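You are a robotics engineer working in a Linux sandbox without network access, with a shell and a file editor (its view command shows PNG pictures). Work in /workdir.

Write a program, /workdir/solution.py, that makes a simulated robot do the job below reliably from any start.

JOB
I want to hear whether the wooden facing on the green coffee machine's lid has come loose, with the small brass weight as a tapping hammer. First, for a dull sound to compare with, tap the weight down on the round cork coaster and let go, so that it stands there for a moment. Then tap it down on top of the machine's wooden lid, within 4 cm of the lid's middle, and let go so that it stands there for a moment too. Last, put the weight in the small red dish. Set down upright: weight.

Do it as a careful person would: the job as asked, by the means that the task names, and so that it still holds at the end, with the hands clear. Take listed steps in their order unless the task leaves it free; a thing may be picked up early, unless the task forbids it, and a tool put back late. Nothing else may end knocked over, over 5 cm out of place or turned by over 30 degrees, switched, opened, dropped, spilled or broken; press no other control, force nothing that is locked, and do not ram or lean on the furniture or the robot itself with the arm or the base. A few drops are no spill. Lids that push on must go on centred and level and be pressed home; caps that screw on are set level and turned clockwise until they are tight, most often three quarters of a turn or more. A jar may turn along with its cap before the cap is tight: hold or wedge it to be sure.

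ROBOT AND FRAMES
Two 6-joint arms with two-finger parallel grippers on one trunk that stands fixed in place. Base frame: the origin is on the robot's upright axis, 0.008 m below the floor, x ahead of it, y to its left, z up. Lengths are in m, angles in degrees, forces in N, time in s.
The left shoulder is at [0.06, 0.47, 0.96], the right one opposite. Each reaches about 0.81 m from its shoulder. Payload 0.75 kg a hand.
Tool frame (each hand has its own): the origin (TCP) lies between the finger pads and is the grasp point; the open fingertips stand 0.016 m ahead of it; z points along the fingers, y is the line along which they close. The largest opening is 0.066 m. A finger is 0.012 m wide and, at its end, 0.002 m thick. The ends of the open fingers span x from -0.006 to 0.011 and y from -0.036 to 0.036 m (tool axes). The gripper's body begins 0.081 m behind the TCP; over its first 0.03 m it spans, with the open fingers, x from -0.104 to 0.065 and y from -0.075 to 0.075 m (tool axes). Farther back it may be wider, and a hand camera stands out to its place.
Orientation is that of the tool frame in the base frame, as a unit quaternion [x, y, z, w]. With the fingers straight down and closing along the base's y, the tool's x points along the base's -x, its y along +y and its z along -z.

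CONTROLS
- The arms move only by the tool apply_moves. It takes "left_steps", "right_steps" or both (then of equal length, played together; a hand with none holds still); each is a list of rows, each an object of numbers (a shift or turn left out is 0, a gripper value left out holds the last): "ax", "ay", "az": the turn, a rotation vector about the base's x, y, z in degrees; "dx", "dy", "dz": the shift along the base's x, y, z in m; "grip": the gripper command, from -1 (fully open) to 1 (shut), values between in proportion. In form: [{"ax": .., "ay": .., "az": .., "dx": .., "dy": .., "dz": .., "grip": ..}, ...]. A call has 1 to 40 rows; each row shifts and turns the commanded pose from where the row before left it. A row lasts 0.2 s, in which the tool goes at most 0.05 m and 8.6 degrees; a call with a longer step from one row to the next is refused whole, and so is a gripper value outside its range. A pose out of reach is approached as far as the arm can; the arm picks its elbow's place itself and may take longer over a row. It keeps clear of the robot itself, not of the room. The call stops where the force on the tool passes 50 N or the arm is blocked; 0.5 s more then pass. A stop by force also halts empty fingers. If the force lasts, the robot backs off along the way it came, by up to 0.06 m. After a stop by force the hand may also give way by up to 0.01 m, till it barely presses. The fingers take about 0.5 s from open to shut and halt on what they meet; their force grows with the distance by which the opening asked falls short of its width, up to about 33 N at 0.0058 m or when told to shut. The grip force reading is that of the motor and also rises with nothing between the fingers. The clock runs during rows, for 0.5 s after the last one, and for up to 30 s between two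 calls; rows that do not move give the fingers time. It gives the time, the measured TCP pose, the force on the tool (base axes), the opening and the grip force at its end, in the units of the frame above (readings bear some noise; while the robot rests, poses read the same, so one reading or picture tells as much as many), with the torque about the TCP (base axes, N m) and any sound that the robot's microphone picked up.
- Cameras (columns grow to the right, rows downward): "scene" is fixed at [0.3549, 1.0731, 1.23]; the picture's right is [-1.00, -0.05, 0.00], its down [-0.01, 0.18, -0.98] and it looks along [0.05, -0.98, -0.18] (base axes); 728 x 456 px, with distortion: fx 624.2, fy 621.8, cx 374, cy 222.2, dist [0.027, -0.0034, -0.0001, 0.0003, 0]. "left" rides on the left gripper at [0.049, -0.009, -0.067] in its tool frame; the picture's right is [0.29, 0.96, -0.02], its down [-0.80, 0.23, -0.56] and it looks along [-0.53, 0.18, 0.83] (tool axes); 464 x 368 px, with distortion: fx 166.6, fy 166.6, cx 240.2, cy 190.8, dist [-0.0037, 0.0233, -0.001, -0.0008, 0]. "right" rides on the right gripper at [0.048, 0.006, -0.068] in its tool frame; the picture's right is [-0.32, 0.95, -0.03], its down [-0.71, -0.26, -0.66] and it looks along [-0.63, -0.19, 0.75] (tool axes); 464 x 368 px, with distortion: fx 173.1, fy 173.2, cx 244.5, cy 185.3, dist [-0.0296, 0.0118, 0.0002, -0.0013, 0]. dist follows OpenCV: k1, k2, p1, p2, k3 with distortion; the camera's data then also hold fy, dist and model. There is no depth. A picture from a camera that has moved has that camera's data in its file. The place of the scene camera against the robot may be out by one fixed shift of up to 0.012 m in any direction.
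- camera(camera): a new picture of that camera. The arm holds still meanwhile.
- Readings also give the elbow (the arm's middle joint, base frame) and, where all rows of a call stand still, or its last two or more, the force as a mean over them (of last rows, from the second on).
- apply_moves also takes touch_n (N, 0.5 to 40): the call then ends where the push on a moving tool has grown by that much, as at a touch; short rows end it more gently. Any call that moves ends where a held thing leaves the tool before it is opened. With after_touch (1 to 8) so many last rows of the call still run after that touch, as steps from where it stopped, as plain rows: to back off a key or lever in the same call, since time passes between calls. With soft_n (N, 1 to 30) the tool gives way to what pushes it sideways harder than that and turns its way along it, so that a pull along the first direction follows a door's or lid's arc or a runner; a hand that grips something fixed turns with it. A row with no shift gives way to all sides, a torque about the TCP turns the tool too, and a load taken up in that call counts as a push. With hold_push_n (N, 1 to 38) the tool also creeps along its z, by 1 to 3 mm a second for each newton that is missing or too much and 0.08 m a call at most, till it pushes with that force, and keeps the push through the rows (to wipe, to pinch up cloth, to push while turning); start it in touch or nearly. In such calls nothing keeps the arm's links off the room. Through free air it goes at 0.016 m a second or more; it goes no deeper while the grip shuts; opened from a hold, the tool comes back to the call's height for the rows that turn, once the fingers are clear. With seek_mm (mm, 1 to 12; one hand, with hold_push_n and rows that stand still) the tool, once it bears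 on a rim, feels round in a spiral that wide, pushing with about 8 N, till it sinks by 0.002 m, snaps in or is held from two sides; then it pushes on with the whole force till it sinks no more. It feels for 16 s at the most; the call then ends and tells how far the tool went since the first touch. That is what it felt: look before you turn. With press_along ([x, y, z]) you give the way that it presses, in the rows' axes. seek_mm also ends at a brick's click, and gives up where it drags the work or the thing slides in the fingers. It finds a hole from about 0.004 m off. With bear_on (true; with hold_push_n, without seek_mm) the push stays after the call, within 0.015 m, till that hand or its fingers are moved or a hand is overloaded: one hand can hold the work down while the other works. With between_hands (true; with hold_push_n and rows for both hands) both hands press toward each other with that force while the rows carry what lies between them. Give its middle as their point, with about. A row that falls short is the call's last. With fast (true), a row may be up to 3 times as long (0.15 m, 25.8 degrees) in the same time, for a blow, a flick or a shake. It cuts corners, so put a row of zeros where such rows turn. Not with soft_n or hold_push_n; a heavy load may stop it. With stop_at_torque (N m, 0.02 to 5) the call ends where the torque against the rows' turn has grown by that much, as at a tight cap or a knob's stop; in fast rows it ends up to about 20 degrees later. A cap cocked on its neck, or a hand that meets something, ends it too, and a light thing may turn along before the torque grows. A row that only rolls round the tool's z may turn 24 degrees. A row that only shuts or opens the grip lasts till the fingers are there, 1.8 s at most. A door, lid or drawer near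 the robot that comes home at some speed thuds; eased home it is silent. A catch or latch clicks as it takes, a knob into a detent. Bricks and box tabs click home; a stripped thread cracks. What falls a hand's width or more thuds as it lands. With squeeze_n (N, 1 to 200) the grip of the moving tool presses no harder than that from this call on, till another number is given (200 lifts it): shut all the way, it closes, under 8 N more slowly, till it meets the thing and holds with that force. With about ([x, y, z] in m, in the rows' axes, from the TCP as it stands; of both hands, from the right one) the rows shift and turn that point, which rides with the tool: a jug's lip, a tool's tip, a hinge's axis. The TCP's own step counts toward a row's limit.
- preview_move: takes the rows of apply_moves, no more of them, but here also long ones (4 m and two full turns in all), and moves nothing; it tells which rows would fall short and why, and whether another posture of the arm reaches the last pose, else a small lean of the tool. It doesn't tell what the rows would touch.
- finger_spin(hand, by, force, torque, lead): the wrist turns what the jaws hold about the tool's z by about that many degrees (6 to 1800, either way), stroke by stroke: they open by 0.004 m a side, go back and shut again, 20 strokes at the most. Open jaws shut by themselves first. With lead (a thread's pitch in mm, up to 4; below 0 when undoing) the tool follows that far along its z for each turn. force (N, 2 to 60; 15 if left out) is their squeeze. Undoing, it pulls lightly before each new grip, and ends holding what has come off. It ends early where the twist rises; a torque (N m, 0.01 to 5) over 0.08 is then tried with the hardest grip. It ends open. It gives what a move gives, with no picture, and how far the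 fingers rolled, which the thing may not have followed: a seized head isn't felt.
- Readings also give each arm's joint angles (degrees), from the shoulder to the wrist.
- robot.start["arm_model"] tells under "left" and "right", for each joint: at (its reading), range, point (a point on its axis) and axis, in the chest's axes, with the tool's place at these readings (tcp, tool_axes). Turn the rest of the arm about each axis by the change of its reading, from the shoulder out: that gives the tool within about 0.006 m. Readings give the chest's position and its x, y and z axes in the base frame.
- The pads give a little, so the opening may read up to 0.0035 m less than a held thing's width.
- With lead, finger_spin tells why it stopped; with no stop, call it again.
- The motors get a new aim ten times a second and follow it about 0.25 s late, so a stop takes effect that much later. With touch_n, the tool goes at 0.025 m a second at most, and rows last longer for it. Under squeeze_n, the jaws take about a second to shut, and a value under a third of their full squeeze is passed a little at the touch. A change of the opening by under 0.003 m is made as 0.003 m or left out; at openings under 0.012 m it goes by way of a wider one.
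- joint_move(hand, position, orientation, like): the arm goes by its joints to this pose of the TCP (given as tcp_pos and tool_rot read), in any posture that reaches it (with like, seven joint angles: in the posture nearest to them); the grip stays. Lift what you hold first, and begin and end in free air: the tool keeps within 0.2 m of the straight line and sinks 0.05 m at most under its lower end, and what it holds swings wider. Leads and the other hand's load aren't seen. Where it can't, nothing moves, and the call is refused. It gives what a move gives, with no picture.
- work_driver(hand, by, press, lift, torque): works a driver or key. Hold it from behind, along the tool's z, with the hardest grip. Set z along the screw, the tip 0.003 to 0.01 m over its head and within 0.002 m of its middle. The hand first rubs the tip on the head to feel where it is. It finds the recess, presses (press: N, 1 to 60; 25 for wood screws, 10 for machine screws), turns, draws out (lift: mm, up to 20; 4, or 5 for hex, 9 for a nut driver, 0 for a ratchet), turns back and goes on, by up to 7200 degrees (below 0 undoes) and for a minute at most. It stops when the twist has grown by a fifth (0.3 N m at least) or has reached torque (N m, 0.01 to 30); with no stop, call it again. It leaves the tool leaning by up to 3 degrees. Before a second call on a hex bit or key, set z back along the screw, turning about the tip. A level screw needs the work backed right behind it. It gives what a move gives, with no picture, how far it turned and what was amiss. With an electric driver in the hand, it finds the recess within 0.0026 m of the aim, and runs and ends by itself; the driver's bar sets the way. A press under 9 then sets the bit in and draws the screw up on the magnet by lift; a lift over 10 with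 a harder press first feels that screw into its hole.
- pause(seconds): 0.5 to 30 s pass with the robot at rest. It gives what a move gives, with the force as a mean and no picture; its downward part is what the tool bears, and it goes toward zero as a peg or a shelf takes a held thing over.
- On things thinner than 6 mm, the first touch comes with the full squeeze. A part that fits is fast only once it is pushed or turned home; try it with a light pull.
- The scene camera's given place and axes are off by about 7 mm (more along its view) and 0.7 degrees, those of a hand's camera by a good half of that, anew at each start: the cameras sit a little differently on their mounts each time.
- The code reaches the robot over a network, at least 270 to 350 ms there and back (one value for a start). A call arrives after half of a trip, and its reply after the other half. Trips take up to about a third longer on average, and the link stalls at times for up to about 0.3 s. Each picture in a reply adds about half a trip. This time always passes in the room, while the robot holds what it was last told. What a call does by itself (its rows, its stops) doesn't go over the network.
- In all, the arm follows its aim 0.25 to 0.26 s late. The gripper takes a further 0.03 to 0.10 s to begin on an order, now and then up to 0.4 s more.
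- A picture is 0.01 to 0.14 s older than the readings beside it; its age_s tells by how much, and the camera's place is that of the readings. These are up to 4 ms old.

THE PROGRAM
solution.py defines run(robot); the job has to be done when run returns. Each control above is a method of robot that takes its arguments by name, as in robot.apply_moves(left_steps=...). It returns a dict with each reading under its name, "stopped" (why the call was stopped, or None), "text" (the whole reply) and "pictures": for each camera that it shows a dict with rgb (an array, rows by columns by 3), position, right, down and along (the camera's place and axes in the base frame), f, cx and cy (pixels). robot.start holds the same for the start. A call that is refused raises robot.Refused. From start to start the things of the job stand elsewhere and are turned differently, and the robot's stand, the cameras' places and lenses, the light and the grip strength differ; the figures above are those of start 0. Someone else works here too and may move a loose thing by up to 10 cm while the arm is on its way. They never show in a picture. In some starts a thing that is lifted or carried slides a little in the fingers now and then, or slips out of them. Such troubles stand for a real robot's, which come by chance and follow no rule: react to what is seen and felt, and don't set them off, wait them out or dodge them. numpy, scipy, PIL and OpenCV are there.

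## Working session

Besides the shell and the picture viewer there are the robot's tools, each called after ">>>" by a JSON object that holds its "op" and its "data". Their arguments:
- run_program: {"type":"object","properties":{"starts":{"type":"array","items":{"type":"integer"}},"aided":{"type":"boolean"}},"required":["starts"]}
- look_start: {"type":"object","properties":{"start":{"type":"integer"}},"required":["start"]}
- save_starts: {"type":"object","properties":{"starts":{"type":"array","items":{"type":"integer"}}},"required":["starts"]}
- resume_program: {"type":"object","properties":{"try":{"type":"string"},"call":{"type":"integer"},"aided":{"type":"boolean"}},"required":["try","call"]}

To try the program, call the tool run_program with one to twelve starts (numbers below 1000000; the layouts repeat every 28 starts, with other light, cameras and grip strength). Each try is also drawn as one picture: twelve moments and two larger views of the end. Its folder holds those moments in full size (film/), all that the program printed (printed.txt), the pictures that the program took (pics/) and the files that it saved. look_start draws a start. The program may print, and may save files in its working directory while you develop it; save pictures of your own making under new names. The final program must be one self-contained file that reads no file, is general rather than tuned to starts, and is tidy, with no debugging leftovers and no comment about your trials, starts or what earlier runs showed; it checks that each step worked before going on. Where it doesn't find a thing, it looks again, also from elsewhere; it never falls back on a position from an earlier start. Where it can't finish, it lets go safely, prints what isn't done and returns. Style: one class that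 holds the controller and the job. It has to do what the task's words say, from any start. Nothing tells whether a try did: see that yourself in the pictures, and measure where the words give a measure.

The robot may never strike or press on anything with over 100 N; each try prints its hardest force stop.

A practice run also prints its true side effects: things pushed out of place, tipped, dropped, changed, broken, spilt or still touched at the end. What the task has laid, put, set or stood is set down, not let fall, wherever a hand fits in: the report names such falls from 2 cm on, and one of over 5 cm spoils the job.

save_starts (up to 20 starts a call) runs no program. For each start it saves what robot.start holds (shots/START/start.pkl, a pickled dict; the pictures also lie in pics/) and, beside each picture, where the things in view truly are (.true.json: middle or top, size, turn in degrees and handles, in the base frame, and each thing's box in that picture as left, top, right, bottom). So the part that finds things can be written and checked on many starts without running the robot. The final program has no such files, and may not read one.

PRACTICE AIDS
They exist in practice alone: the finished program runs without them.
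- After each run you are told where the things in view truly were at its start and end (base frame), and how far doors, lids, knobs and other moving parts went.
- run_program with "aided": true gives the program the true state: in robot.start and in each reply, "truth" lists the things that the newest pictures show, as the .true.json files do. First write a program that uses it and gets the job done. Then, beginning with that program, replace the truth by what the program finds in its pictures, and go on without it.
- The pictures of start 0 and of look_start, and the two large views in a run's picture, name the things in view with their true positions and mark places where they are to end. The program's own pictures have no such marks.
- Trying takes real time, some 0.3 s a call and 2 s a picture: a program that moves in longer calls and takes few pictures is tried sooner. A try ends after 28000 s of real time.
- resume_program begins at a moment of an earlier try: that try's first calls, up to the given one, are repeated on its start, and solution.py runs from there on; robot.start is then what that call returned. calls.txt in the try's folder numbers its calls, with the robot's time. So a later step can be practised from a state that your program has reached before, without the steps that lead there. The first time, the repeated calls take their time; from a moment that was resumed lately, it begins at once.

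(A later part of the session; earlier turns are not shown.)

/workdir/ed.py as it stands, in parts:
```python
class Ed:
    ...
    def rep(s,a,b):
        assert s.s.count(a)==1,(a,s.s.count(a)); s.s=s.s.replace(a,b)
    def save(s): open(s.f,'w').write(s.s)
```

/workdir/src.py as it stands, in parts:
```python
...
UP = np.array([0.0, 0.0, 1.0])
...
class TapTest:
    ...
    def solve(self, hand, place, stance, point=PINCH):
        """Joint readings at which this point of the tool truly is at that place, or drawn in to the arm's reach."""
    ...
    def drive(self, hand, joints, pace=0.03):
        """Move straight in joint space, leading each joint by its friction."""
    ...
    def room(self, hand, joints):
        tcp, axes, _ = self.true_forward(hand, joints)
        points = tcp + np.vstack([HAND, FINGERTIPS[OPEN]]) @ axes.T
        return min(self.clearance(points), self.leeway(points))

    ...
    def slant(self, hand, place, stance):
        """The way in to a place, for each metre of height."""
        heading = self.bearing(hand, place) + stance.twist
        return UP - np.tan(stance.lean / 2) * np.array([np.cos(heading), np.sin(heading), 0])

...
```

>>> {"op": "run_program", "data": {"starts": [56,57,58,59,60,61,62,63,64,65,66,67]}}

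```text
start 56: the program ran to its end; ended at 292 s after 169 calls; force stops 0; side effects: none; picture: runs/013_start56/film.png
truly, at the start (base frame, m): hundred gram weight middle [0.428, 0.042, 0.806], turned 12.0 degrees; cork coaster middle [0.319, -0.041, 0.794], turned 158.0 degrees; coffee machine middle [0.611, -0.037, 0.904], turned -97.0 degrees; garlic dish middle [0.432, 0.181, 0.807], turned 147.0 degrees; pantry door latch bolt middle [0.293, -0.782, 0.983], slid to -0.0 (shut 0.0, open 0.012); capsule lid middle [0.547, -0.03, 1.02], turned to -0.0 degrees (shut 0.0, open 85.0); pantry door handle middle [0.36, -0.815, 0.983], turned to -0.0 degrees (shut 0.0, open 38.0); kettle lid middle [0.57, -0.208, 0.997], turned to -0.0 degrees (shut 0.0, open 82.0); dishwasher programme dial middle [0.228, 0.173, 0.736], turned to 0.0 degrees (shut 0.0, open 120.0)
truly, at the end (base frame, m): hundred gram weight middle [0.434, 0.179, 0.813], turned 22.0 degrees; cork coaster middle [0.321, -0.046, 0.794], turned 158.0 degrees; coffee machine middle [0.611, -0.037, 0.904], turned -97.0 degrees; garlic dish middle [0.433, 0.179, 0.807], turned 148.0 degrees; pantry door latch bolt middle [0.293, -0.782, 0.983], slid to -0.0 (shut 0.0, open 0.012); pantry door handle middle [0.36, -0.815, 0.983], turned to -0.0 degrees (shut 0.0, open 38.0); kettle lid middle [0.57, -0.208, 0.997], turned to -0.0 degrees (shut 0.0, open 82.0)
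truly, parts that move: pantry door latch bolt slides from 0 (shut) to 12 (open) mm: -0 at the start, -0 to -0 on the way, -0 at the end; capsule lid turns from 0 (shut) to 85 (open) degrees: -0 at the start, -0 to -0 on the way, -0 at the end; pantry door handle turns from 0 (shut) to 38 (open) degrees: -0 at the start, -0 to -0 on the way, -0 at the end; kettle lid turns from 0 (shut) to 82 (open) degrees: -0 at the start, -0 to -0 on the way, -0 at the end; dishwasher programme dial turns from 0 (shut) to 120 (open) degrees: 0 at the start, 0 to 0 on the way, 0 at the end; tap spout turns from 0 (shut) to 60 (open) degrees: 0 at the start, 0 to 0 on the way, 0 at the end; kettle switch turns from 0 (shut) to 14 (open) degrees: 0 at the start, 0 to 0 on the way, 0 at the end; coffee machine lungo button slides from 0 (shut) to 3 (open) mm: -0 at the start, -0 to -0 on the way, -0 at the end
Set down and let go: coaster.
Set down and let go: lid.
Set down and let go: dish.

start 57: the program ran to its end; ended at 240 s after 135 calls; force stops 0; side effects: none; picture: runs/013_start57/film.png
truly, at the start (base frame, m): hundred gram weight middle [0.299, 0.144, 0.804], turned 23.0 degrees; cork coaster middle [0.28, -0.012, 0.791], turned 100.0 degrees; coffee machine middle [0.568, -0.049, 0.901], turned -96.0 degrees; garlic dish middle [0.389, 0.128, 0.804], turned 178.0 degrees; capsule lid middle [0.504, -0.042, 1.017], turned to -0.0 degrees (shut 0.0, open 85.0); pantry door latch bolt middle [0.255, -0.795, 0.979], slid to -0.0 (shut 0.0, open 0.012); kettle lid middle [0.528, -0.22, 0.994], turned to -0.0 degrees (shut 0.0, open 82.0); pantry door handle middle [0.322, -0.828, 0.98], turned to -0.0 degrees (shut 0.0, open 38.0); coffee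 machine power button middle [0.61, -0.025, 1.017], slid to -0.0 (shut 0.0, open 0.003); coffee machine espresso button middle [0.607, -0.054, 1.017], slid to -0.0 (shut 0.0, open 0.003); coffee machine lungo button middle [0.604, -0.082, 1.017], slid to -0.0 (shut 0.0, open 0.003); dishwasher programme dial middle [0.185, 0.159, 0.733], turned to 0.0 degrees (shut 0.0, open 120.0)
truly, at the end (base frame, m): hundred gram weight middle [0.385, 0.123, 0.81], turned 0.0 degrees; cork coaster middle [0.28, -0.012, 0.791], turned 100.0 degrees; coffee machine middle [0.568, -0.049, 0.901], turned -96.0 degrees; garlic dish middle [0.384, 0.122, 0.804], turned 177.0 degrees; pantry door latch bolt middle [0.255, -0.795, 0.979], slid to -0.0 (shut 0.0, open 0.012); kettle lid middle [0.528, -0.22, 0.994], turned to -0.0 degrees (shut 0.0, open 82.0); pantry door handle middle [0.322, -0.828, 0.98], turned to -0.0 degrees (shut 0.0, open 38.0)
truly, parts that move: capsule lid turns from 0 (shut) to 85 (open) degrees: -0 at the start, -0 to -0 on the way, -0 at the end; pantry door latch bolt slides from 0 (shut) to 12 (open) mm: -0 at the start, -0 to -0 on the way, -0 at the end; kettle lid turns from 0 (shut) to 82 (open) degrees: -0 at the start, -0 to -0 on the way, -0 at the end; pantry door handle turns from 0 (shut) to 38 (open) degrees: -0 at the start, -0 to -0 on the way, -0 at the end; coffee machine power button slides from 0 (shut) to 3 (open) mm: -0 at the start, -0 to -0 on the way, -0 at the end; coffee machine espresso button slides from 0 (shut) to 3 (open) mm: -0 at the start, -0 to -0 on the way, -0 at the end; coffee machine lungo button slides from 0 (shut) to 3 (open) mm: -0 at the start, -0 to -0 on the way, -0 at the end; dishwasher programme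 dial turns from 0 (shut) to 120 (open) degrees: 0 at the start, 0 to 0 on the way, 0 at the end
Set down and let go: coaster.
Set down and let go: lid.
Set down and let go: dish.

start 58: the program ran to its end; ended at 286 s after 167 calls; force stops 0; side effects: weight tipped; weight on the floor; weight was dropped, not set down; picture: runs/013_start58/film.png
truly, at the start (base frame, m): hundred gram weight middle [0.3, 0.116, 0.8], turned -163.0 degrees; cork coaster middle [0.288, -0.093, 0.788], turned 79.0 degrees; coffee machine middle [0.619, -0.046, 0.899], turned -97.0 degrees; garlic dish middle [0.538, 0.11, 0.801], turned 143.0 degrees; capsule lid middle [0.554, -0.039, 1.016], turned to -0.0 degrees (shut 0.0, open 85.0); kettle lid middle [0.578, -0.219, 0.993], turned to -0.0 degrees (shut 0.0, open 82.0); coffee machine lungo button middle [0.655, -0.079, 1.016], slid to -0.0 (shut 0.0, open 0.003); coffee machine espresso button middle [0.658, -0.051, 1.016], slid to -0.0 (shut 0.0, open 0.003); kettle switch middle [0.511, -0.146, 0.82], turned to 0.0 degrees (shut 0.0, open 14.0); coffee machine power button middle [0.662, -0.022, 1.016], slid to -0.0 (shut 0.0, open 0.003); dishwasher start button middle [0.239, 0.119, 0.731], slid to -0.0 (shut 0.0, open 0.003); dishwasher programme dial middle [0.232, 0.166, 0.729], turned to 0.0 degrees (shut 0.0, open 120.0)
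truly, at the end (base frame, m): cork coaster middle [0.291, -0.095, 0.788], turned 79.0 degrees; coffee machine middle [0.619, -0.046, 0.899], turned -97.0 degrees; garlic dish middle [0.538, 0.11, 0.801], turned 143.0 degrees; pantry door latch bolt middle [0.299, -0.798, 0.978], slid to -0.0 (shut 0.0, open 0.012); pantry door handle middle [0.366, -0.831, 0.979], turned to -0.0 degrees (shut 0.0, open 38.0); kettle lid middle [0.578, -0.219, 0.993], turned to -0.0 degrees (shut 0.0, open 82.0)
truly, parts that move: capsule lid turns from 0 (shut) to 85 (open) degrees: -0 at the start, -0 to -0 on the way, -0 at the end; kettle lid turns from 0 (shut) to 82 (open) degrees: -0 at the start, -0 to -0 on the way, -0 at the end; coffee machine lungo button slides from 0 (shut) to 3 (open) mm: -0 at the start, -0 to -0 on the way, -0 at the end; coffee machine espresso button slides from 0 (shut) to 3 (open) mm: -0 at the start, -0 to -0 on the way, -0 at the end; kettle switch turns from 0 (shut) to 14 (open) degrees: 0 at the start, 0 to 0 on the way, 0 at the end; coffee machine power button slides from 0 (shut) to 3 (open) mm: -0 at the start, -0 to -0 on the way, -0 at the end; dishwasher start button slides from 0 (shut) to 3 (open) mm: -0 at the start, -0 to -0 on the way, -0 at the end; dishwasher programme dial turns from 0 (shut) to 120 (open) degrees: 0 at the start, 0 to 0 on the way, 0 at the end
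Set down and let go: coaster.
The weight slipped out of the fingers.
The weight slipped out of the fingers.
Not done: lid, dish (the weight is not to be seen).

start 59: the program ran to its end; ended at 383 s after 214 calls; force stops 0; side effects: none; picture: runs/013_start59/film.png
truly, at the start (base frame, m): hundred gram weight middle [0.353, 0.023, 0.835], turned -72.0 degrees; cork coaster middle [0.403, -0.143, 0.821], turned -101.0 degrees; coffee machine middle [0.622, -0.053, 0.938], turned -96.0 degrees; garlic dish middle [0.439, 0.121, 0.835], turned -85.0 degrees; kettle lid middle [0.58, -0.233, 1.036], turned to -0.0 degrees (shut 0.0, open 82.0); pantry door latch bolt middle [0.295, -0.842, 1.02], slid to -0.0 (shut 0.0, open 0.013); pantry door handle middle [0.366, -0.876, 1.021], turned to -0.0 degrees (shut 0.0, open 38.0)
truly, at the end (base frame, m): hundred gram weight middle [0.439, 0.12, 0.841], turned -56.0 degrees; cork coaster middle [0.403, -0.143, 0.821], turned -102.0 degrees; coffee machine middle [0.622, -0.053, 0.938], turned -96.0 degrees; garlic dish middle [0.441, 0.119, 0.835], turned -85.0 degrees; kettle lid middle [0.58, -0.233, 1.036], turned to -0.0 degrees (shut 0.0, open 82.0); pantry door latch bolt middle [0.295, -0.842, 1.02], slid to -0.0 (shut 0.0, open 0.013); pantry door handle middle [0.366, -0.876, 1.021], turned to -0.0 degrees (shut 0.0, open 38.0)
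truly, parts that move: kettle lid turns from 0 (shut) to 82 (open) degrees: -0 at the start, -0 to -0 on the way, -0 at the end; pantry door latch bolt slides from 0 (shut) to 13 (open) mm: -0 at the start, -0 to -0 on the way, -0 at the end; pantry door handle turns from 0 (shut) to 38 (open) degrees: -0 at the start, -0 to -0 on the way, -0 at the end; capsule lid turns from 0 (shut) to 85 (open) degrees: -0 at the start, -0 to -0 on the way, -0 at the end; kettle switch turns from 0 (shut) to 14 (open) degrees: 0 at the start, 0 to 0 on the way, 0 at the end; coffee machine lungo button slides from 0 (shut) to 3 (open) mm: -0 at the start, -0 to -0 on the way, -0 at the end; coffee machine espresso button slides from 0 (shut) to 3 (open) mm: -0 at the start, -0 to -0 on the way, -0 at the end; coffee machine power button slides from 0 (shut) to 3 (open) mm: -0 at the start, -0 to -0 on the way, -0 at the end
Set down and let go: coaster.
Set down and let go: lid.
Set down and let go: dish.

start 60: the program ran to its end; ended at 289 s after 174 calls; force stops 0; side effects: none; picture: runs/013_start60/film.png
truly, at the start (base frame, m): hundred gram weight middle [0.307, -0.006, 0.805], turned -163.0 degrees; cork coaster middle [0.342, -0.11, 0.792], turned -128.0 degrees; coffee machine middle [0.615, 0.028, 0.903], turned -94.0 degrees; garlic dish middle [0.525, 0.214, 0.805], turned 87.0 degrees; pantry door latch bolt middle [0.337, -0.741, 0.983], slid to -0.0 (shut 0.0, open 0.012); capsule lid middle [0.55, 0.032, 1.021], turned to -0.0 degrees (shut 0.0, open 85.0); pantry door handle middle [0.406, -0.771, 0.983], turned to -0.0 degrees (shut 0.0, open 38.0); coffee machine power button middle [0.657, 0.054, 1.02], slid to -0.0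 (shut 0.0, open 0.003); coffee machine espresso button middle [0.655, 0.025, 1.02], slid to -0.0 (shut 0.0, open 0.003); coffee machine lungo button middle [0.653, -0.004, 1.02], slid to -0.0 (shut 0.0, open 0.003)
truly, at the end (base frame, m): hundred gram weight middle [0.525, 0.215, 0.811], turned -139.0 degrees; cork coaster middle [0.342, -0.11, 0.792], turned -128.0 degrees; coffee machine middle [0.615, 0.028, 0.903], turned -94.0 degrees; garlic dish middle [0.526, 0.214, 0.805], turned 87.0 degrees; pantry door latch bolt middle [0.337, -0.741, 0.983], slid to -0.0 (shut 0.0, open 0.012); pantry door handle middle [0.406, -0.771, 0.983], turned to -0.0 degrees (shut 0.0, open 38.0)
truly, parts that move: pantry door latch bolt slides from 0 (shut) to 12 (open) mm: -0 at the start, -0 to -0 on the way, -0 at the end; capsule lid turns from 0 (shut) to 85 (open) degrees: -0 at the start, -0 to -0 on the way, -0 at the end; pantry door handle turns from 0 (shut) to 38 (open) degrees: -0 at the start, -0 to -0 on the way, -0 at the end; coffee machine power button slides from 0 (shut) to 3 (open) mm: -0 at the start, -0 to -0 on the way, -0 at the end; coffee machine espresso button slides from 0 (shut) to 3 (open) mm: -0 at the start, -0 to -0 on the way, -0 at the end; coffee machine lungo button slides from 0 (shut) to 3 (open) mm: -0 at the start, -0 to -0 on the way, -0 at the end; kettle lid turns from 0 (shut) to 82 (open) degrees: -0 at the start, -0 to -0 on the way, -0 at the end; kettle switch turns from 0 (shut) to 14 (open) degrees: 0 at the start, 0 to 0 on the way, 0 at the end
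Set down and let go: coaster.
Set down and let go: lid.
Set down and let go: dish.

start 61: the program ran to its end; ended at 345 s after 204 calls; force stops 0; side effects: none; picture: runs/013_start61/film.png
truly, at the start (base frame, m): hundred gram weight middle [0.416, 0.065, 0.791], turned -160.0 degrees; cork coaster middle [0.405, -0.053, 0.778], turned -82.0 degrees; coffee machine middle [0.638, -0.044, 0.889], turned -102.0 degrees; garlic dish middle [0.38, 0.175, 0.792], turned 158.0 degrees; capsule lid middle [0.575, -0.03, 1.006], turned to -0.0 degrees (shut 0.0, open 85.0); kettle lid middle [0.581, -0.211, 0.982], turned to -0.0 degrees (shut 0.0, open 82.0); coffee machine lungo button middle [0.671, -0.08, 1.005], slid to -0.0 (shut 0.0, open 0.003); kettle switch middle [0.522, -0.133, 0.811], turned to 0.0 degrees (shut 0.0, open 14.0); coffee machine espresso button middle [0.676, -0.052, 1.005], slid to -0.0 (shut 0.0, open 0.003); coffee machine power button middle [0.682, -0.024, 1.005], slid to -0.0 (shut 0.0, open 0.003); dishwasher programme dial middle [0.274, 0.201, 0.72], turned to 0.0 degrees (shut 0.0, open 120.0)
truly, at the end (base frame, m): hundred gram weight middle [0.385, 0.169, 0.798], turned -135.0 degrees; cork coaster middle [0.405, -0.053, 0.778], turned -82.0 degrees; coffee machine middle [0.638, -0.044, 0.889], turned -102.0 degrees; garlic dish middle [0.38, 0.175, 0.792], turned 158.0 degrees; pantry door latch bolt middle [0.253, -0.759, 0.968], slid to -0.0 (shut 0.0, open 0.012); pantry door handle middle [0.317, -0.798, 0.968], turned to -0.0 degrees (shut 0.0, open 38.0); kettle lid middle [0.581, -0.211, 0.982], turned to -0.0 degrees (shut 0.0, open 82.0)
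truly, parts that move: capsule lid turns from 0 (shut) to 85 (open) degrees: -0 at the start, -0 to -0 on the way, -0 at the end; kettle lid turns from 0 (shut) to 82 (open) degrees: -0 at the start, -0 to -0 on the way, -0 at the end; coffee machine lungo button slides from 0 (shut) to 3 (open) mm: -0 at the start, -0 to -0 on the way, -0 at the end; kettle switch turns from 0 (shut) to 14 (open) degrees: 0 at the start, 0 to 0 on the way, 0 at the end; coffee machine espresso button slides from 0 (shut) to 3 (open) mm: -0 at the start, -0 to -0 on the way, -0 at the end; coffee machine power button slides from 0 (shut) to 3 (open) mm: -0 at the start, -0 to -0 on the way, -0 at the end; dishwasher programme dial turns from 0 (shut) to 120 (open) degrees: 0 at the start, 0 to 0 on the way, 0 at the end; pantry door latch bolt slides from 0 (shut) to 12 (open) mm: -0 at the start, -0 to -0 on the way, -0 at the end
Set down and let go: coaster.
Set down and let go: lid.
Set down and let go: dish.

start 62: the program ran to its end; ended at 291 s after 170 calls; force stops 0; side effects: none; picture: runs/013_start62/film.png
truly, at the start (base frame, m): hundred gram weight middle [0.295, 0.127, 0.812], turned 71.0 degrees; cork coaster middle [0.297, -0.12, 0.799], turned -169.0 degrees; coffee machine middle [0.6, -0.075, 0.912], turned -104.0 degrees; garlic dish middle [0.527, 0.189, 0.813], turned -60.0 degrees; capsule lid middle [0.537, -0.059, 1.03], turned to -0.0 degrees (shut 0.0, open 85.0); kettle lid middle [0.536, -0.243, 1.006], turned to -0.0 degrees (shut 0.0, open 82.0); coffee machine lungo button middle [0.632, -0.113, 1.029], slid to -0.0 (shut 0.0, open 0.003); coffee machine espresso button middle [0.639, -0.085, 1.029], slid to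 -0.0 (shut 0.0, open 0.003); coffee machine power button middle [0.646, -0.057, 1.029], slid to -0.0 (shut 0.0, open 0.003); kettle switch middle [0.479, -0.161, 0.832], turned to 0.0 degrees (shut 0.0, open 14.0); glass kettle middle [0.519, -0.217, 0.912], turned 125.0 degrees
truly, at the end (base frame, m): hundred gram weight middle [0.523, 0.188, 0.819], turned 97.0 degrees; cork coaster middle [0.298, -0.12, 0.799], turned -169.0 degrees; coffee machine middle [0.6, -0.075, 0.912], turned -104.0 degrees; garlic dish middle [0.524, 0.188, 0.813], turned -59.0 degrees; kettle lid middle [0.536, -0.243, 1.006], turned to -0.0 degrees (shut 0.0, open 82.0); pantry door latch bolt middle [0.182, -0.787, 0.991], slid to -0.0 (shut 0.0, open 0.012); pantry door handle middle [0.245, -0.829, 0.992], turned to -0.0 degrees (shut 0.0, open 38.0)
truly, parts that move: capsule lid turns from 0 (shut) to 85 (open) degrees: -0 at the start, -0 to -0 on the way, -0 at the end; kettle lid turns from 0 (shut) to 82 (open) degrees: -0 at the start, -0 to -0 on the way, -0 at the end; coffee machine lungo button slides from 0 (shut) to 3 (open) mm: -0 at the start, -0 to -0 on the way, -0 at the end; coffee machine espresso button slides from 0 (shut) to 3 (open) mm: -0 at the start, -0 to -0 on the way, -0 at the end; coffee machine power button slides from 0 (shut) to 3 (open) mm: -0 at the start, -0 to -0 on the way, -0 at the end; kettle switch turns from 0 (shut) to 14 (open) degrees: 0 at the start, 0 to 0 on the way, 0 at the end; pantry light switch turns from -5 (shut) to 5 (open) degrees: -5 at the start, -5 to -5 on the way, -5 at the end; pantry door latch bolt slides from 0 (shut) to 12 (open) mm: -0 at the start, -0 to -0 on the way, -0 at the end
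Set down and let go: coaster.
Set down and let go: lid.
Set down and let go: dish.

start 63: the program ran to its end; ended at 308 s after 177 calls; force stops 0; side effects: none; picture: runs/013_start63/film.png
truly, at the start (base frame, m): hundred gram weight middle [0.339, 0.024, 0.793], turned -55.0 degrees; cork coaster middle [0.338, -0.103, 0.78], turned -7.0 degrees; coffee machine middle [0.598, 0.017, 0.89], turned -88.0 degrees; garlic dish middle [0.368, 0.149, 0.793], turned 172.0 degrees; capsule lid middle [0.534, 0.015, 1.007], turned to -0.0 degrees (shut 0.0, open 85.0); kettle lid middle [0.597, -0.195, 0.983], turned to -0.0 degrees (shut 0.0, open 82.0); coffee machine power button middle [0.637, 0.046, 1.006], slid to -0.0 (shut 0.0, open 0.003); coffee machine espresso button middle [0.638, 0.018, 1.006], slid to -0.0 (shut 0.0, open 0.003); coffee machine lungo button middle [0.638, -0.011, 1.006], slid to -0.0 (shut 0.0, open 0.003); kettle switch middle [0.527, -0.126, 0.812], turned to 0.0 degrees (shut 0.0, open 14.0); dishwasher programme dial middle [0.237, 0.17, 0.722], turned to 0.0 degrees (shut 0.0, open 120.0)
truly, at the end (base frame, m): hundred gram weight middle [0.368, 0.149, 0.799], turned -44.0 degrees; cork coaster middle [0.337, -0.103, 0.78], turned -6.0 degrees; coffee machine middle [0.598, 0.017, 0.89], turned -88.0 degrees; garlic dish middle [0.368, 0.149, 0.793], turned 172.0 degrees; pantry door latch bolt middle [0.347, -0.783, 0.969], slid to -0.0 (shut 0.0, open 0.012); pantry door handle middle [0.415, -0.812, 0.969], turned to -0.0 degrees (shut 0.0, open 38.0); kettle lid middle [0.597, -0.195, 0.983], turned to -0.0 degrees (shut 0.0, open 82.0)
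truly, parts that move: capsule lid turns from 0 (shut) to 85 (open) degrees: -0 at the start, -0 to -0 on the way, -0 at the end; kettle lid turns from 0 (shut) to 82 (open) degrees: -0 at the start, -0 to -0 on the way, -0 at the end; coffee machine power button slides from 0 (shut) to 3 (open) mm: -0 at the start, -0 to -0 on the way, -0 at the end; coffee machine espresso button slides from 0 (shut) to 3 (open) mm: -0 at the start, -0 to -0 on the way, -0 at the end; coffee machine lungo button slides from 0 (shut) to 3 (open) mm: -0 at the start, -0 to -0 on the way, -0 at the end; kettle switch turns from 0 (shut) to 14 (open) degrees: 0 at the start, 0 to 0 on the way, 0 at the end; dishwasher programme dial turns from 0 (shut) to 120 (open) degrees: 0 at the start, 0 to 0 on the way, 0 at the end; tap spout turns from 0 (shut) to 60 (open) degrees: 0 at the start, 0 to 0 on the way, 0 at the end
Set down and let go: coaster.
Set down and let go: lid.
Set down and let go: dish.

start 64: the program ran to its end; ended at 365 s after 216 calls; force stops 0; side effects: none; picture: runs/013_start64/film.png
truly, at the start (base frame, m): hundred gram weight middle [0.349, 0.028, 0.804], turned 89.0 degrees; cork coaster middle [0.257, 0.049, 0.791], turned -61.0 degrees; coffee machine middle [0.573, -0.053, 0.902], turned -96.0 degrees; garlic dish middle [0.395, 0.16, 0.804], turned 44.0 degrees; capsule lid middle [0.509, -0.046, 1.019], turned to -0.0 degrees (shut 0.0, open 85.0); kettle lid middle [0.534, -0.225, 0.996], turned to -0.0 degrees (shut 0.0, open 82.0); coffee machine lungo button middle [0.61, -0.085, 1.018], slid to -0.0 (shut 0.0, open 0.003); coffee machine espresso button middle [0.613, -0.057, 1.018], slid to -0.0 (shut 0.0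, open 0.003); coffee machine power button middle [0.616, -0.028, 1.018], slid to -0.0 (shut 0.0, open 0.003); kettle switch middle [0.467, -0.153, 0.823], turned to 0.0 degrees (shut 0.0, open 14.0); glass kettle middle [0.513, -0.203, 0.902], turned 133.0 degrees; water tank lid middle [0.68, -0.064, 1.013], turned -89.0 degrees
truly, at the end (base frame, m): hundred gram weight middle [0.397, 0.158, 0.81], turned 108.0 degrees; cork coaster middle [0.263, 0.047, 0.791], turned -61.0 degrees; coffee machine middle [0.573, -0.053, 0.902], turned -96.0 degrees; garlic dish middle [0.394, 0.161, 0.804], turned 44.0 degrees; kettle lid middle [0.534, -0.225, 0.996], turned to -0.0 degrees (shut 0.0, open 82.0); pantry door latch bolt middle [0.262, -0.806, 0.981], slid to -0.0 (shut 0.0, open 0.012); pantry door handle middle [0.33, -0.838, 0.982], turned to -0.0 degrees (shut 0.0, open 38.0)
truly, parts that move: capsule lid turns from 0 (shut) to 85 (open) degrees: -0 at the start, -0 to -0 on the way, -0 at the end; kettle lid turns from 0 (shut) to 82 (open) degrees: -0 at the start, -0 to -0 on the way, -0 at the end; coffee machine lungo button slides from 0 (shut) to 3 (open) mm: -0 at the start, -0 to -0 on the way, -0 at the end; coffee machine espresso button slides from 0 (shut) to 3 (open) mm: -0 at the start, -0 to -0 on the way, -0 at the end; coffee machine power button slides from 0 (shut) to 3 (open) mm: -0 at the start, -0 to -0 on the way, -0 at the end; kettle switch turns from 0 (shut) to 14 (open) degrees: 0 at the start, 0 to 0 on the way, 0 at the end; dishwasher programme dial turns from 0 (shut) to 120 (open) degrees: 0 at the start, 0 to 0 on the way, 0 at the end; tap spout turns from 0 (shut) to 60 (open) degrees: 0 at the start, 0 to 0 on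 the way, 0 at the end
The weight slipped out of the fingers.
Set down and let go: coaster.
The weight slipped out of the fingers.
Set down and let go: lid.
Set down and let go: dish.

start 65: the program ran to its end; ended at 298 s after 175 calls; force stops 0; side effects: none; picture: runs/013_start65/film.png
truly, at the start (base frame, m): hundred gram weight middle [0.366, 0.013, 0.837], turned 2.0 degrees; cork coaster middle [0.386, -0.179, 0.824], turned -85.0 degrees; coffee machine middle [0.621, -0.067, 0.939], turned -101.0 degrees; garlic dish middle [0.519, 0.161, 0.838], turned 155.0 degrees; kettle lid middle [0.566, -0.243, 1.036], turned to -0.0 degrees (shut 0.0, open 82.0); pantry door latch bolt middle [0.238, -0.822, 1.021], slid to -0.0 (shut 0.0, open 0.013); pantry door handle middle [0.305, -0.861, 1.022], turned to -0.0 degrees (shut 0.0, open 38.0); glass kettle middle [0.547, -0.218, 0.939], turned 129.0 degrees
truly, at the end (base frame, m): hundred gram weight middle [0.518, 0.163, 0.844], turned 31.0 degrees; cork coaster middle [0.386, -0.18, 0.824], turned -85.0 degrees; coffee machine middle [0.621, -0.067, 0.939], turned -101.0 degrees; garlic dish middle [0.518, 0.163, 0.838], turned 156.0 degrees; kettle lid middle [0.566, -0.243, 1.036], turned to -0.0 degrees (shut 0.0, open 82.0); pantry door latch bolt middle [0.238, -0.822, 1.021], slid to -0.0 (shut 0.0, open 0.013); pantry door handle middle [0.305, -0.861, 1.022], turned to -0.0 degrees (shut 0.0, open 38.0); glass kettle middle [0.547, -0.218, 0.939], turned 129.0 degrees
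truly, parts that move: kettle lid turns from 0 (shut) to 82 (open) degrees: -0 at the start, -0 to -0 on the way, -0 at the end; pantry door latch bolt slides from 0 (shut) to 13 (open) mm: -0 at the start, -0 to -0 on the way, -0 at the end; pantry door handle turns from 0 (shut) to 38 (open) degrees: -0 at the start, -0 to -0 on the way, -0 at the end; capsule lid turns from 0 (shut) to 85 (open) degrees: -0 at the start, -0 to -0 on the way, -0 at the end; kettle switch turns from 0 (shut) to 14 (open) degrees: 0 at the start, 0 to 0 on the way, 0 at the end; coffee machine lungo button slides from 0 (shut) to 3 (open) mm: -0 at the start, -0 to -0 on the way, -0 at the end; coffee machine espresso button slides from 0 (shut) to 3 (open) mm: -0 at the start, -0 to -0 on the way, -0 at the end; coffee machine power button slides from 0 (shut) to 3 (open) mm: -0 at the start, -0 to -0 on the way, -0 at the end
Set down and let go: coaster.
Set down and let go: lid.
Set down and let go: dish.

start 66: the program ran to its end; ended at 292 s after 166 calls; force stops 0; side effects: none; picture: runs/013_start66/film.png
truly, at the start (base frame, m): hundred gram weight middle [0.326, 0.122, 0.816], turned 22.0 degrees; cork coaster middle [0.337, -0.059, 0.803], turned 102.0 degrees; coffee machine middle [0.627, -0.075, 0.917], turned -99.0 degrees; garlic dish middle [0.557, 0.1, 0.817], turned -28.0 degrees; kettle lid middle [0.577, -0.249, 1.013], turned to -0.0 degrees (shut 0.0, open 82.0); pantry door latch bolt middle [0.267, -0.828, 0.998], slid to -0.0 (shut 0.0, open 0.012); pantry door handle middle [0.334, -0.865, 0.998], turned to -0.0 degrees (shut 0.0, open 38.0)
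truly, at the end (base frame, m): hundred gram weight middle [0.56, 0.097, 0.823], turned 40.0 degrees; cork coaster middle [0.339, -0.062, 0.803], turned 102.0 degrees; coffee machine middle [0.627, -0.075, 0.917], turned -99.0 degrees; garlic dish middle [0.561, 0.098, 0.817], turned -28.0 degrees; kettle lid middle [0.577, -0.249, 1.013], turned to -0.0 degrees (shut 0.0, open 82.0); pantry door latch bolt middle [0.267, -0.828, 0.998], slid to -0.0 (shut 0.0, open 0.012); pantry door handle middle [0.334, -0.865, 0.998], turned to -0.0 degrees (shut 0.0, open 38.0)
truly, parts that move: kettle lid turns from 0 (shut) to 82 (open) degrees: -0 at the start, -0 to -0 on the way, -0 at the end; pantry door latch bolt slides from 0 (shut) to 12 (open) mm: -0 at the start, -0 to -0 on the way, -0 at the end; pantry door handle turns from 0 (shut) to 38 (open) degrees: -0 at the start, -0 to -0 on the way, -0 at the end; capsule lid turns from 0 (shut) to 85 (open) degrees: -0 at the start, -0 to -0 on the way, -0 at the end; kettle switch turns from 0 (shut) to 14 (open) degrees: 0 at the start, 0 to 0 on the way, 0 at the end; coffee machine lungo button slides from 0 (shut) to 3 (open) mm: -0 at the start, -0 to -0 on the way, -0 at the end; coffee machine espresso button slides from 0 (shut) to 3 (open) mm: -0 at the start, -0 to -0 on the way, -0 at the end; coffee machine power button slides from 0 (shut) to 3 (open) mm: -0 at the start, -0 to -0 on the way, -0 at the end
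Set down and let go: coaster.
Set down and let go: lid.
Set down and let go: dish.

start 67: the program ran to its end; ended at 306 s after 168 calls; force stops 0; side effects: none; picture: runs/013_start67/film.png
truly, at the start (base frame, m): hundred gram weight middle [0.295, 0.094, 0.811], turned -41.0 degrees; cork coaster middle [0.28, -0.026, 0.798], turned 129.0 degrees; coffee machine middle [0.582, -0.06, 0.911], turned -96.0 degrees; garlic dish middle [0.522, 0.146, 0.812], turned 97.0 degrees; capsule lid middle [0.517, -0.053, 1.029], turned to -0.0 degrees (shut 0.0, open 85.0); kettle lid middle [0.541, -0.234, 1.005], turned to -0.0 degrees (shut 0.0, open 82.0); pantry door latch bolt middle [0.264, -0.821, 0.99], slid to -0.0 (shut 0.0, open 0.012); pantry door handle middle [0.332, -0.854, 0.991], turned to -0.0 degrees (shut 0.0, open 38.0); coffee machine power button middle [0.625, -0.036, 1.028], slid to -0.0 (shut 0.0, open 0.003); coffee machine espresso button middle [0.621, -0.065, 1.028], slid to -0.0 (shut 0.0, open 0.003); coffee machine lungo button middle [0.618, -0.094, 1.028], slid to -0.0 (shut 0.0, open 0.003); glass kettle middle [0.52, -0.212, 0.911], turned 133.0 degrees
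truly, at the end (base frame, m): hundred gram weight middle [0.523, 0.145, 0.818], turned -24.0 degrees; cork coaster middle [0.28, -0.026, 0.798], turned 129.0 degrees; coffee machine middle [0.582, -0.06, 0.911], turned -96.0 degrees; garlic dish middle [0.522, 0.146, 0.812], turned 97.0 degrees; kettle lid middle [0.541, -0.234, 1.005], turned to -0.0 degrees (shut 0.0, open 82.0); pantry door latch bolt middle [0.264, -0.821, 0.99], slid to -0.0 (shut 0.0, open 0.012); pantry door handle middle [0.332, -0.854, 0.991], turned to -0.0 degrees (shut 0.0, open 38.0); glass kettle middle [0.52, -0.212, 0.911], turned 133.0 degrees
truly, parts that move: capsule lid turns from 0 (shut) to 85 (open) degrees: -0 at the start, -0 to -0 on the way, -0 at the end; kettle lid turns from 0 (shut) to 82 (open) degrees: -0 at the start, -0 to -0 on the way, -0 at the end; pantry door latch bolt slides from 0 (shut) to 12 (open) mm: -0 at the start, -0 to -0 on the way, -0 at the end; pantry door handle turns from 0 (shut) to 38 (open) degrees: -0 at the start, -0 to -0 on the way, -0 at the end; coffee machine power button slides from 0 (shut) to 3 (open) mm: -0 at the start, -0 to -0 on the way, -0 at the end; coffee machine espresso button slides from 0 (shut) to 3 (open) mm: -0 at the start, -0 to -0 on the way, -0 at the end; coffee machine lungo button slides from 0 (shut) to 3 (open) mm: -0 at the start, -0 to -0 on the way, -0 at the end; tap spout turns from 0 (shut) to 60 (open) degrees: 0 at the start, 0 to 0 on the way, 0 at the end
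Set down and let go: coaster.
Set down and let go: lid.
Set down and let go: dish.
```

View /workdir/runs/013_start58/film.png

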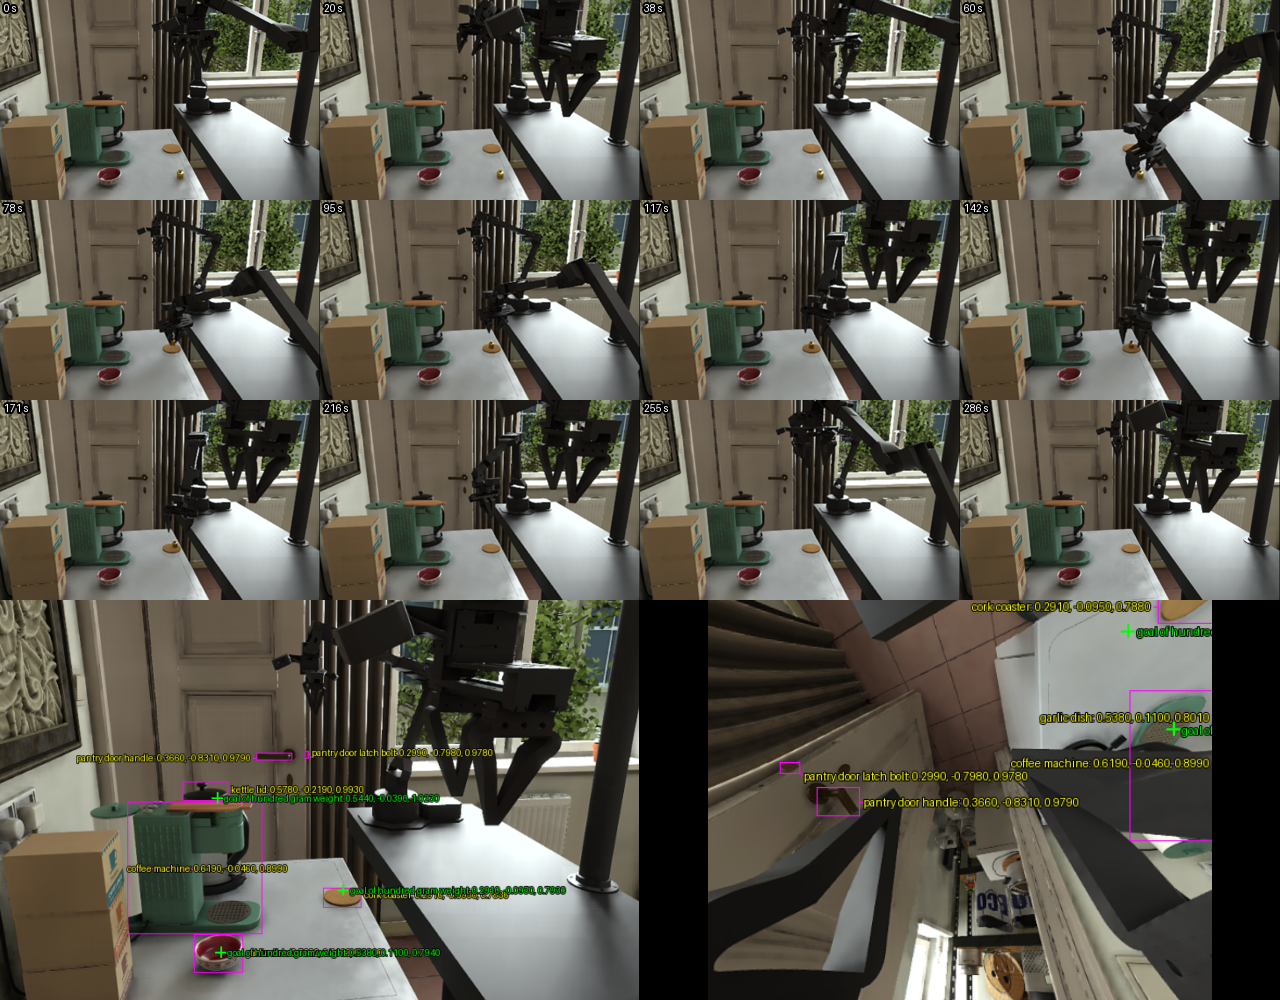

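```bash
cd /workdir && ls runs/013_start58 runs/013_start58/pics | head -90 | tr '\n' ' '; sed -n 60,150p runs/013_start58/calls.txt | cut -c1-150
```

```text
runs/013_start58: calls.txt film film.png pics printed.txt solution.py  runs/013_start58/pics: 000_left.json 000_left.png 000_right.json 000_right.png 000_scene.json 000_scene.png 007_right.json 007_right.png 010_right.json 010_right.png 016_right.json 016_right.png 023_left.json 023_left.png 025_left.json 025_left.png 032_left.json 032_left.png 036_left.json 036_left.png 039_left.json 039_left.png 041_left.json 041_left.png 044_left.json 044_left.png 047_left.json 047_left.png 053_left.json 053_left.png 055_left.json 055_left.png 058_left.json 058_left.png 074_left.json 074_left.png 081_right.json 081_right.png 084_right.json 084_right.png 086_right.json 086_right.png 088_right.json 088_right.png 094_right.json 094_right.png 097_right.json 097_right.png 099_right.json 099_right.png 101_right.json 101_right.png 105_right.json 105_right.png 107_right.json 107_right.png 115_right.json 115_right.png 119_right.json 119_right.png 122_right.json 122_right.png 125_right.json 125_right.png 127_right.json 127_right.png 129_right.json 129_right.png 134_right.json 134_right.png 140_right.json 140_right.png 142_right.json 142_right.png 144_right.json 144_right.png 146_right.json 146_right.png 150_right.json 150_right.png 158_right.json 60 107.7 s apply_moves
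61 111.4 s apply_moves
62 114.4 s apply_moves
63 114.8 s camera
64 117.4 s apply_moves
65 117.7 s camera
66 120.1 s apply_moves
67 120.5 s camera
68 122.8 s apply_moves
69 123.2 s camera
70 125.9 s apply_moves
71 127.6 s apply_moves
72 129.5 s apply_moves
73 131.2 s apply_moves
74 131.5 s camera
75 134.2 s apply_moves
76 134.6 s camera
77 137.0 s apply_moves
78 137.4 s camera
79 139.8 s apply_moves
80 140.2 s camera
81 142.3 s apply_moves
82 143.7 s apply_moves
83 144.1 s camera
84 146.1 s apply_moves
85 146.4 s camera
86 148.9 s apply_moves
87 151.4 s apply_moves
88 153.0 s apply_moves
89 154.1 s joint_move
90 156.1 s apply_moves
91 158.2 s apply_moves
92 158.6 s camera
93 160.9 s apply_moves
94 162.8 s apply_moves
95 163.2 s camera
96 165.7 s apply_moves
97 167.8 s apply_moves
98 168.2 s camera
99 170.7 s apply_moves
100 171.1 s camera
101 173.5 s apply_moves
102 173.8 s camera
103 176.4 s apply_moves
104 176.8 s camera
105 179.0 s apply_moves
106 180.7 s apply_moves
107 182.4 s apply_moves
108 182.7 s camera
109 185.3 s apply_moves
110 187.0 s apply_moves
111 189.1 s apply_moves
112 192.9 s apply_moves
113 193.3 s camera
114 195.9 s apply_moves
115 196.3 s camera
116 198.6 s apply_moves
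117 198.9 s camera
118 201.2 s apply_moves
119 201.6 s camera
120 203.6 s apply_moves
121 205.2 s apply_moves
122 205.6 s camera
123 208.0 s apply_moves
124 211.2 s apply_moves
125 212.7 s apply_moves
126 213.8 s joint_move
127 215.9 s apply_moves
128 218.0 s apply_moves
129 218.3 s camera
130 222.8 s apply_moves
131 224.9 s apply_moves
132 226.3 s pause
133 226.6 s camera
134 228.8 s apply_moves
135 229.8 s apply_moves
136 231.2 s pause
137 231.6 s camera
138 233.1 s joint_move
139 235.6 s apply_moves
140 237.3 s apply_moves
141 238.7 s pause
142 239.0 s camera
143 242.0 s apply_moves
144 243.9 s apply_moves
145 245.2 s pause
146 245.6 s camera
147 248.3 s apply_moves
148 251.2 s apply_moves
149 255.1 s apply_moves
150 257.4 s apply_moves
```

```bash
cd /workdir && python3 - <<'EOF'
import cv2, numpy as np, glob
fs = sorted(glob.glob("runs/013_start58/pics/*_right.png"))
fs = [f for f in fs if 81 <= int(f.split("/")[-1][:3]) <= 160]
ims = []
for f in fs:
    im = cv2.imread(f); cv2.putText(im, f.split("/")[-1][:3], (5, 25), 0, .9, (0,255,255), 2); ims.append(cv2.resize(im, None, fx=.7, fy=.7))
while len(ims) % 6: ims.append(ims[0]*0)
cv2.imwrite("tmp/a.png", np.vstack([np.hstack(ims[i:i+6]) for i in range(0, len(ims), 6)]))
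EOF
```

```text
(no output)
```

View /workdir/tmp/a.png

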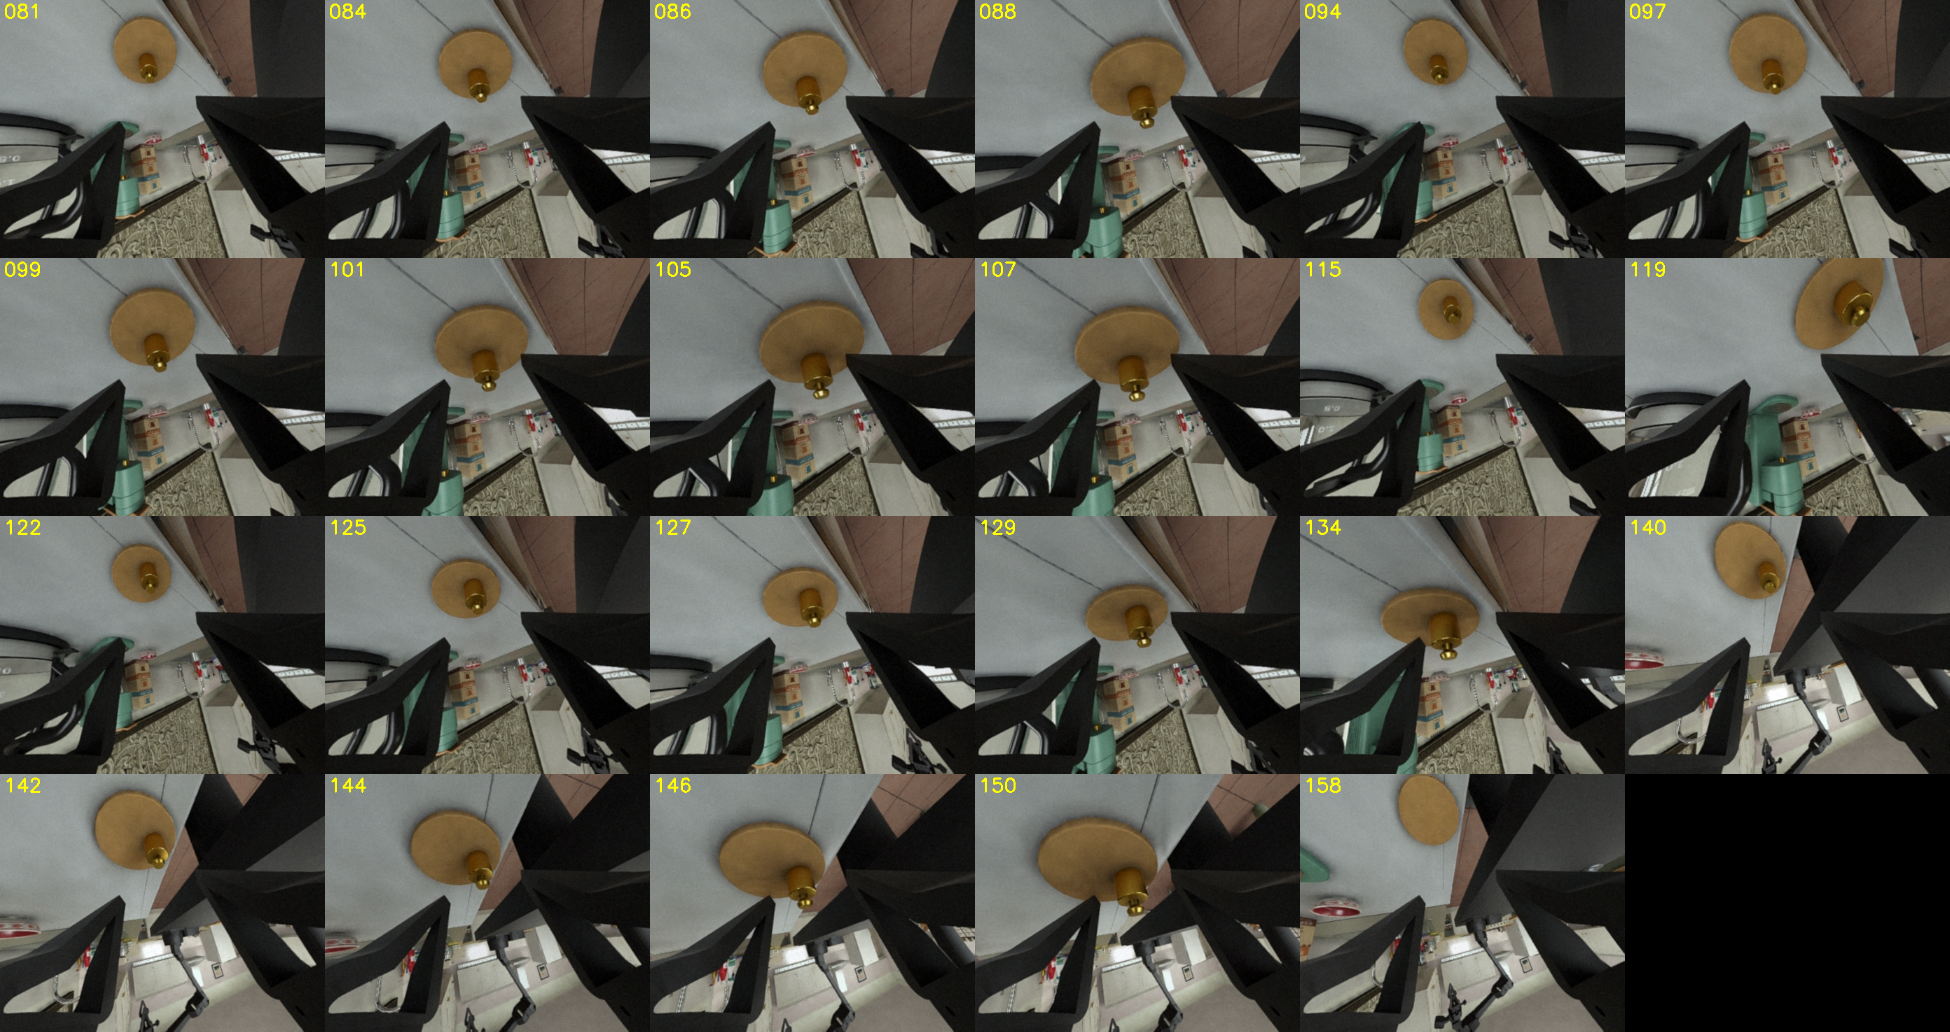

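```bash
cd /workdir && cat ed.py && python3 - <<'EOF'
from ed import Ed
e = Ed()
e.rep('''        """Back off upward, the way the hand came in."""
''', '''        """Back off the way the hand came in; the weight goes straight up, over its support, if there is room."""
''')
e.rep('''        self.drive(hand, self.solve(hand, place + height * self.slant(hand, place, stance), stance), 0.015)

    def pick''', '''        back, up = (self.solve(hand, place + height * way, stance) for way in (self.slant(hand, place, stance), UP))
        straight = self.arms[hand].held is not None and self.room(hand, up) > min(0.025, self.room(hand, back) - 0.002)
        self.drive(hand, up if straight else back, 0.015)

    def pick''')
e.save()
EOF
cat src.py devtail.py > solution.py; python3 -c "import solution"
```

```text
class Ed:
    def __init__(s,f='src.py'): s.f=f; s.s=open(f).read()
    def between(s,a,b,new):
        i=s.s.index(a);j=s.s.index(b,i) if b else len(s.s); s.s=s.s[:i]+new+s.s[j:]
    def rep(s,a,b):
        assert s.s.count(a)==1,(a,s.s.count(a)); s.s=s.s.replace(a,b)
    def save(s): open(s.f,'w').write(s.s)
```

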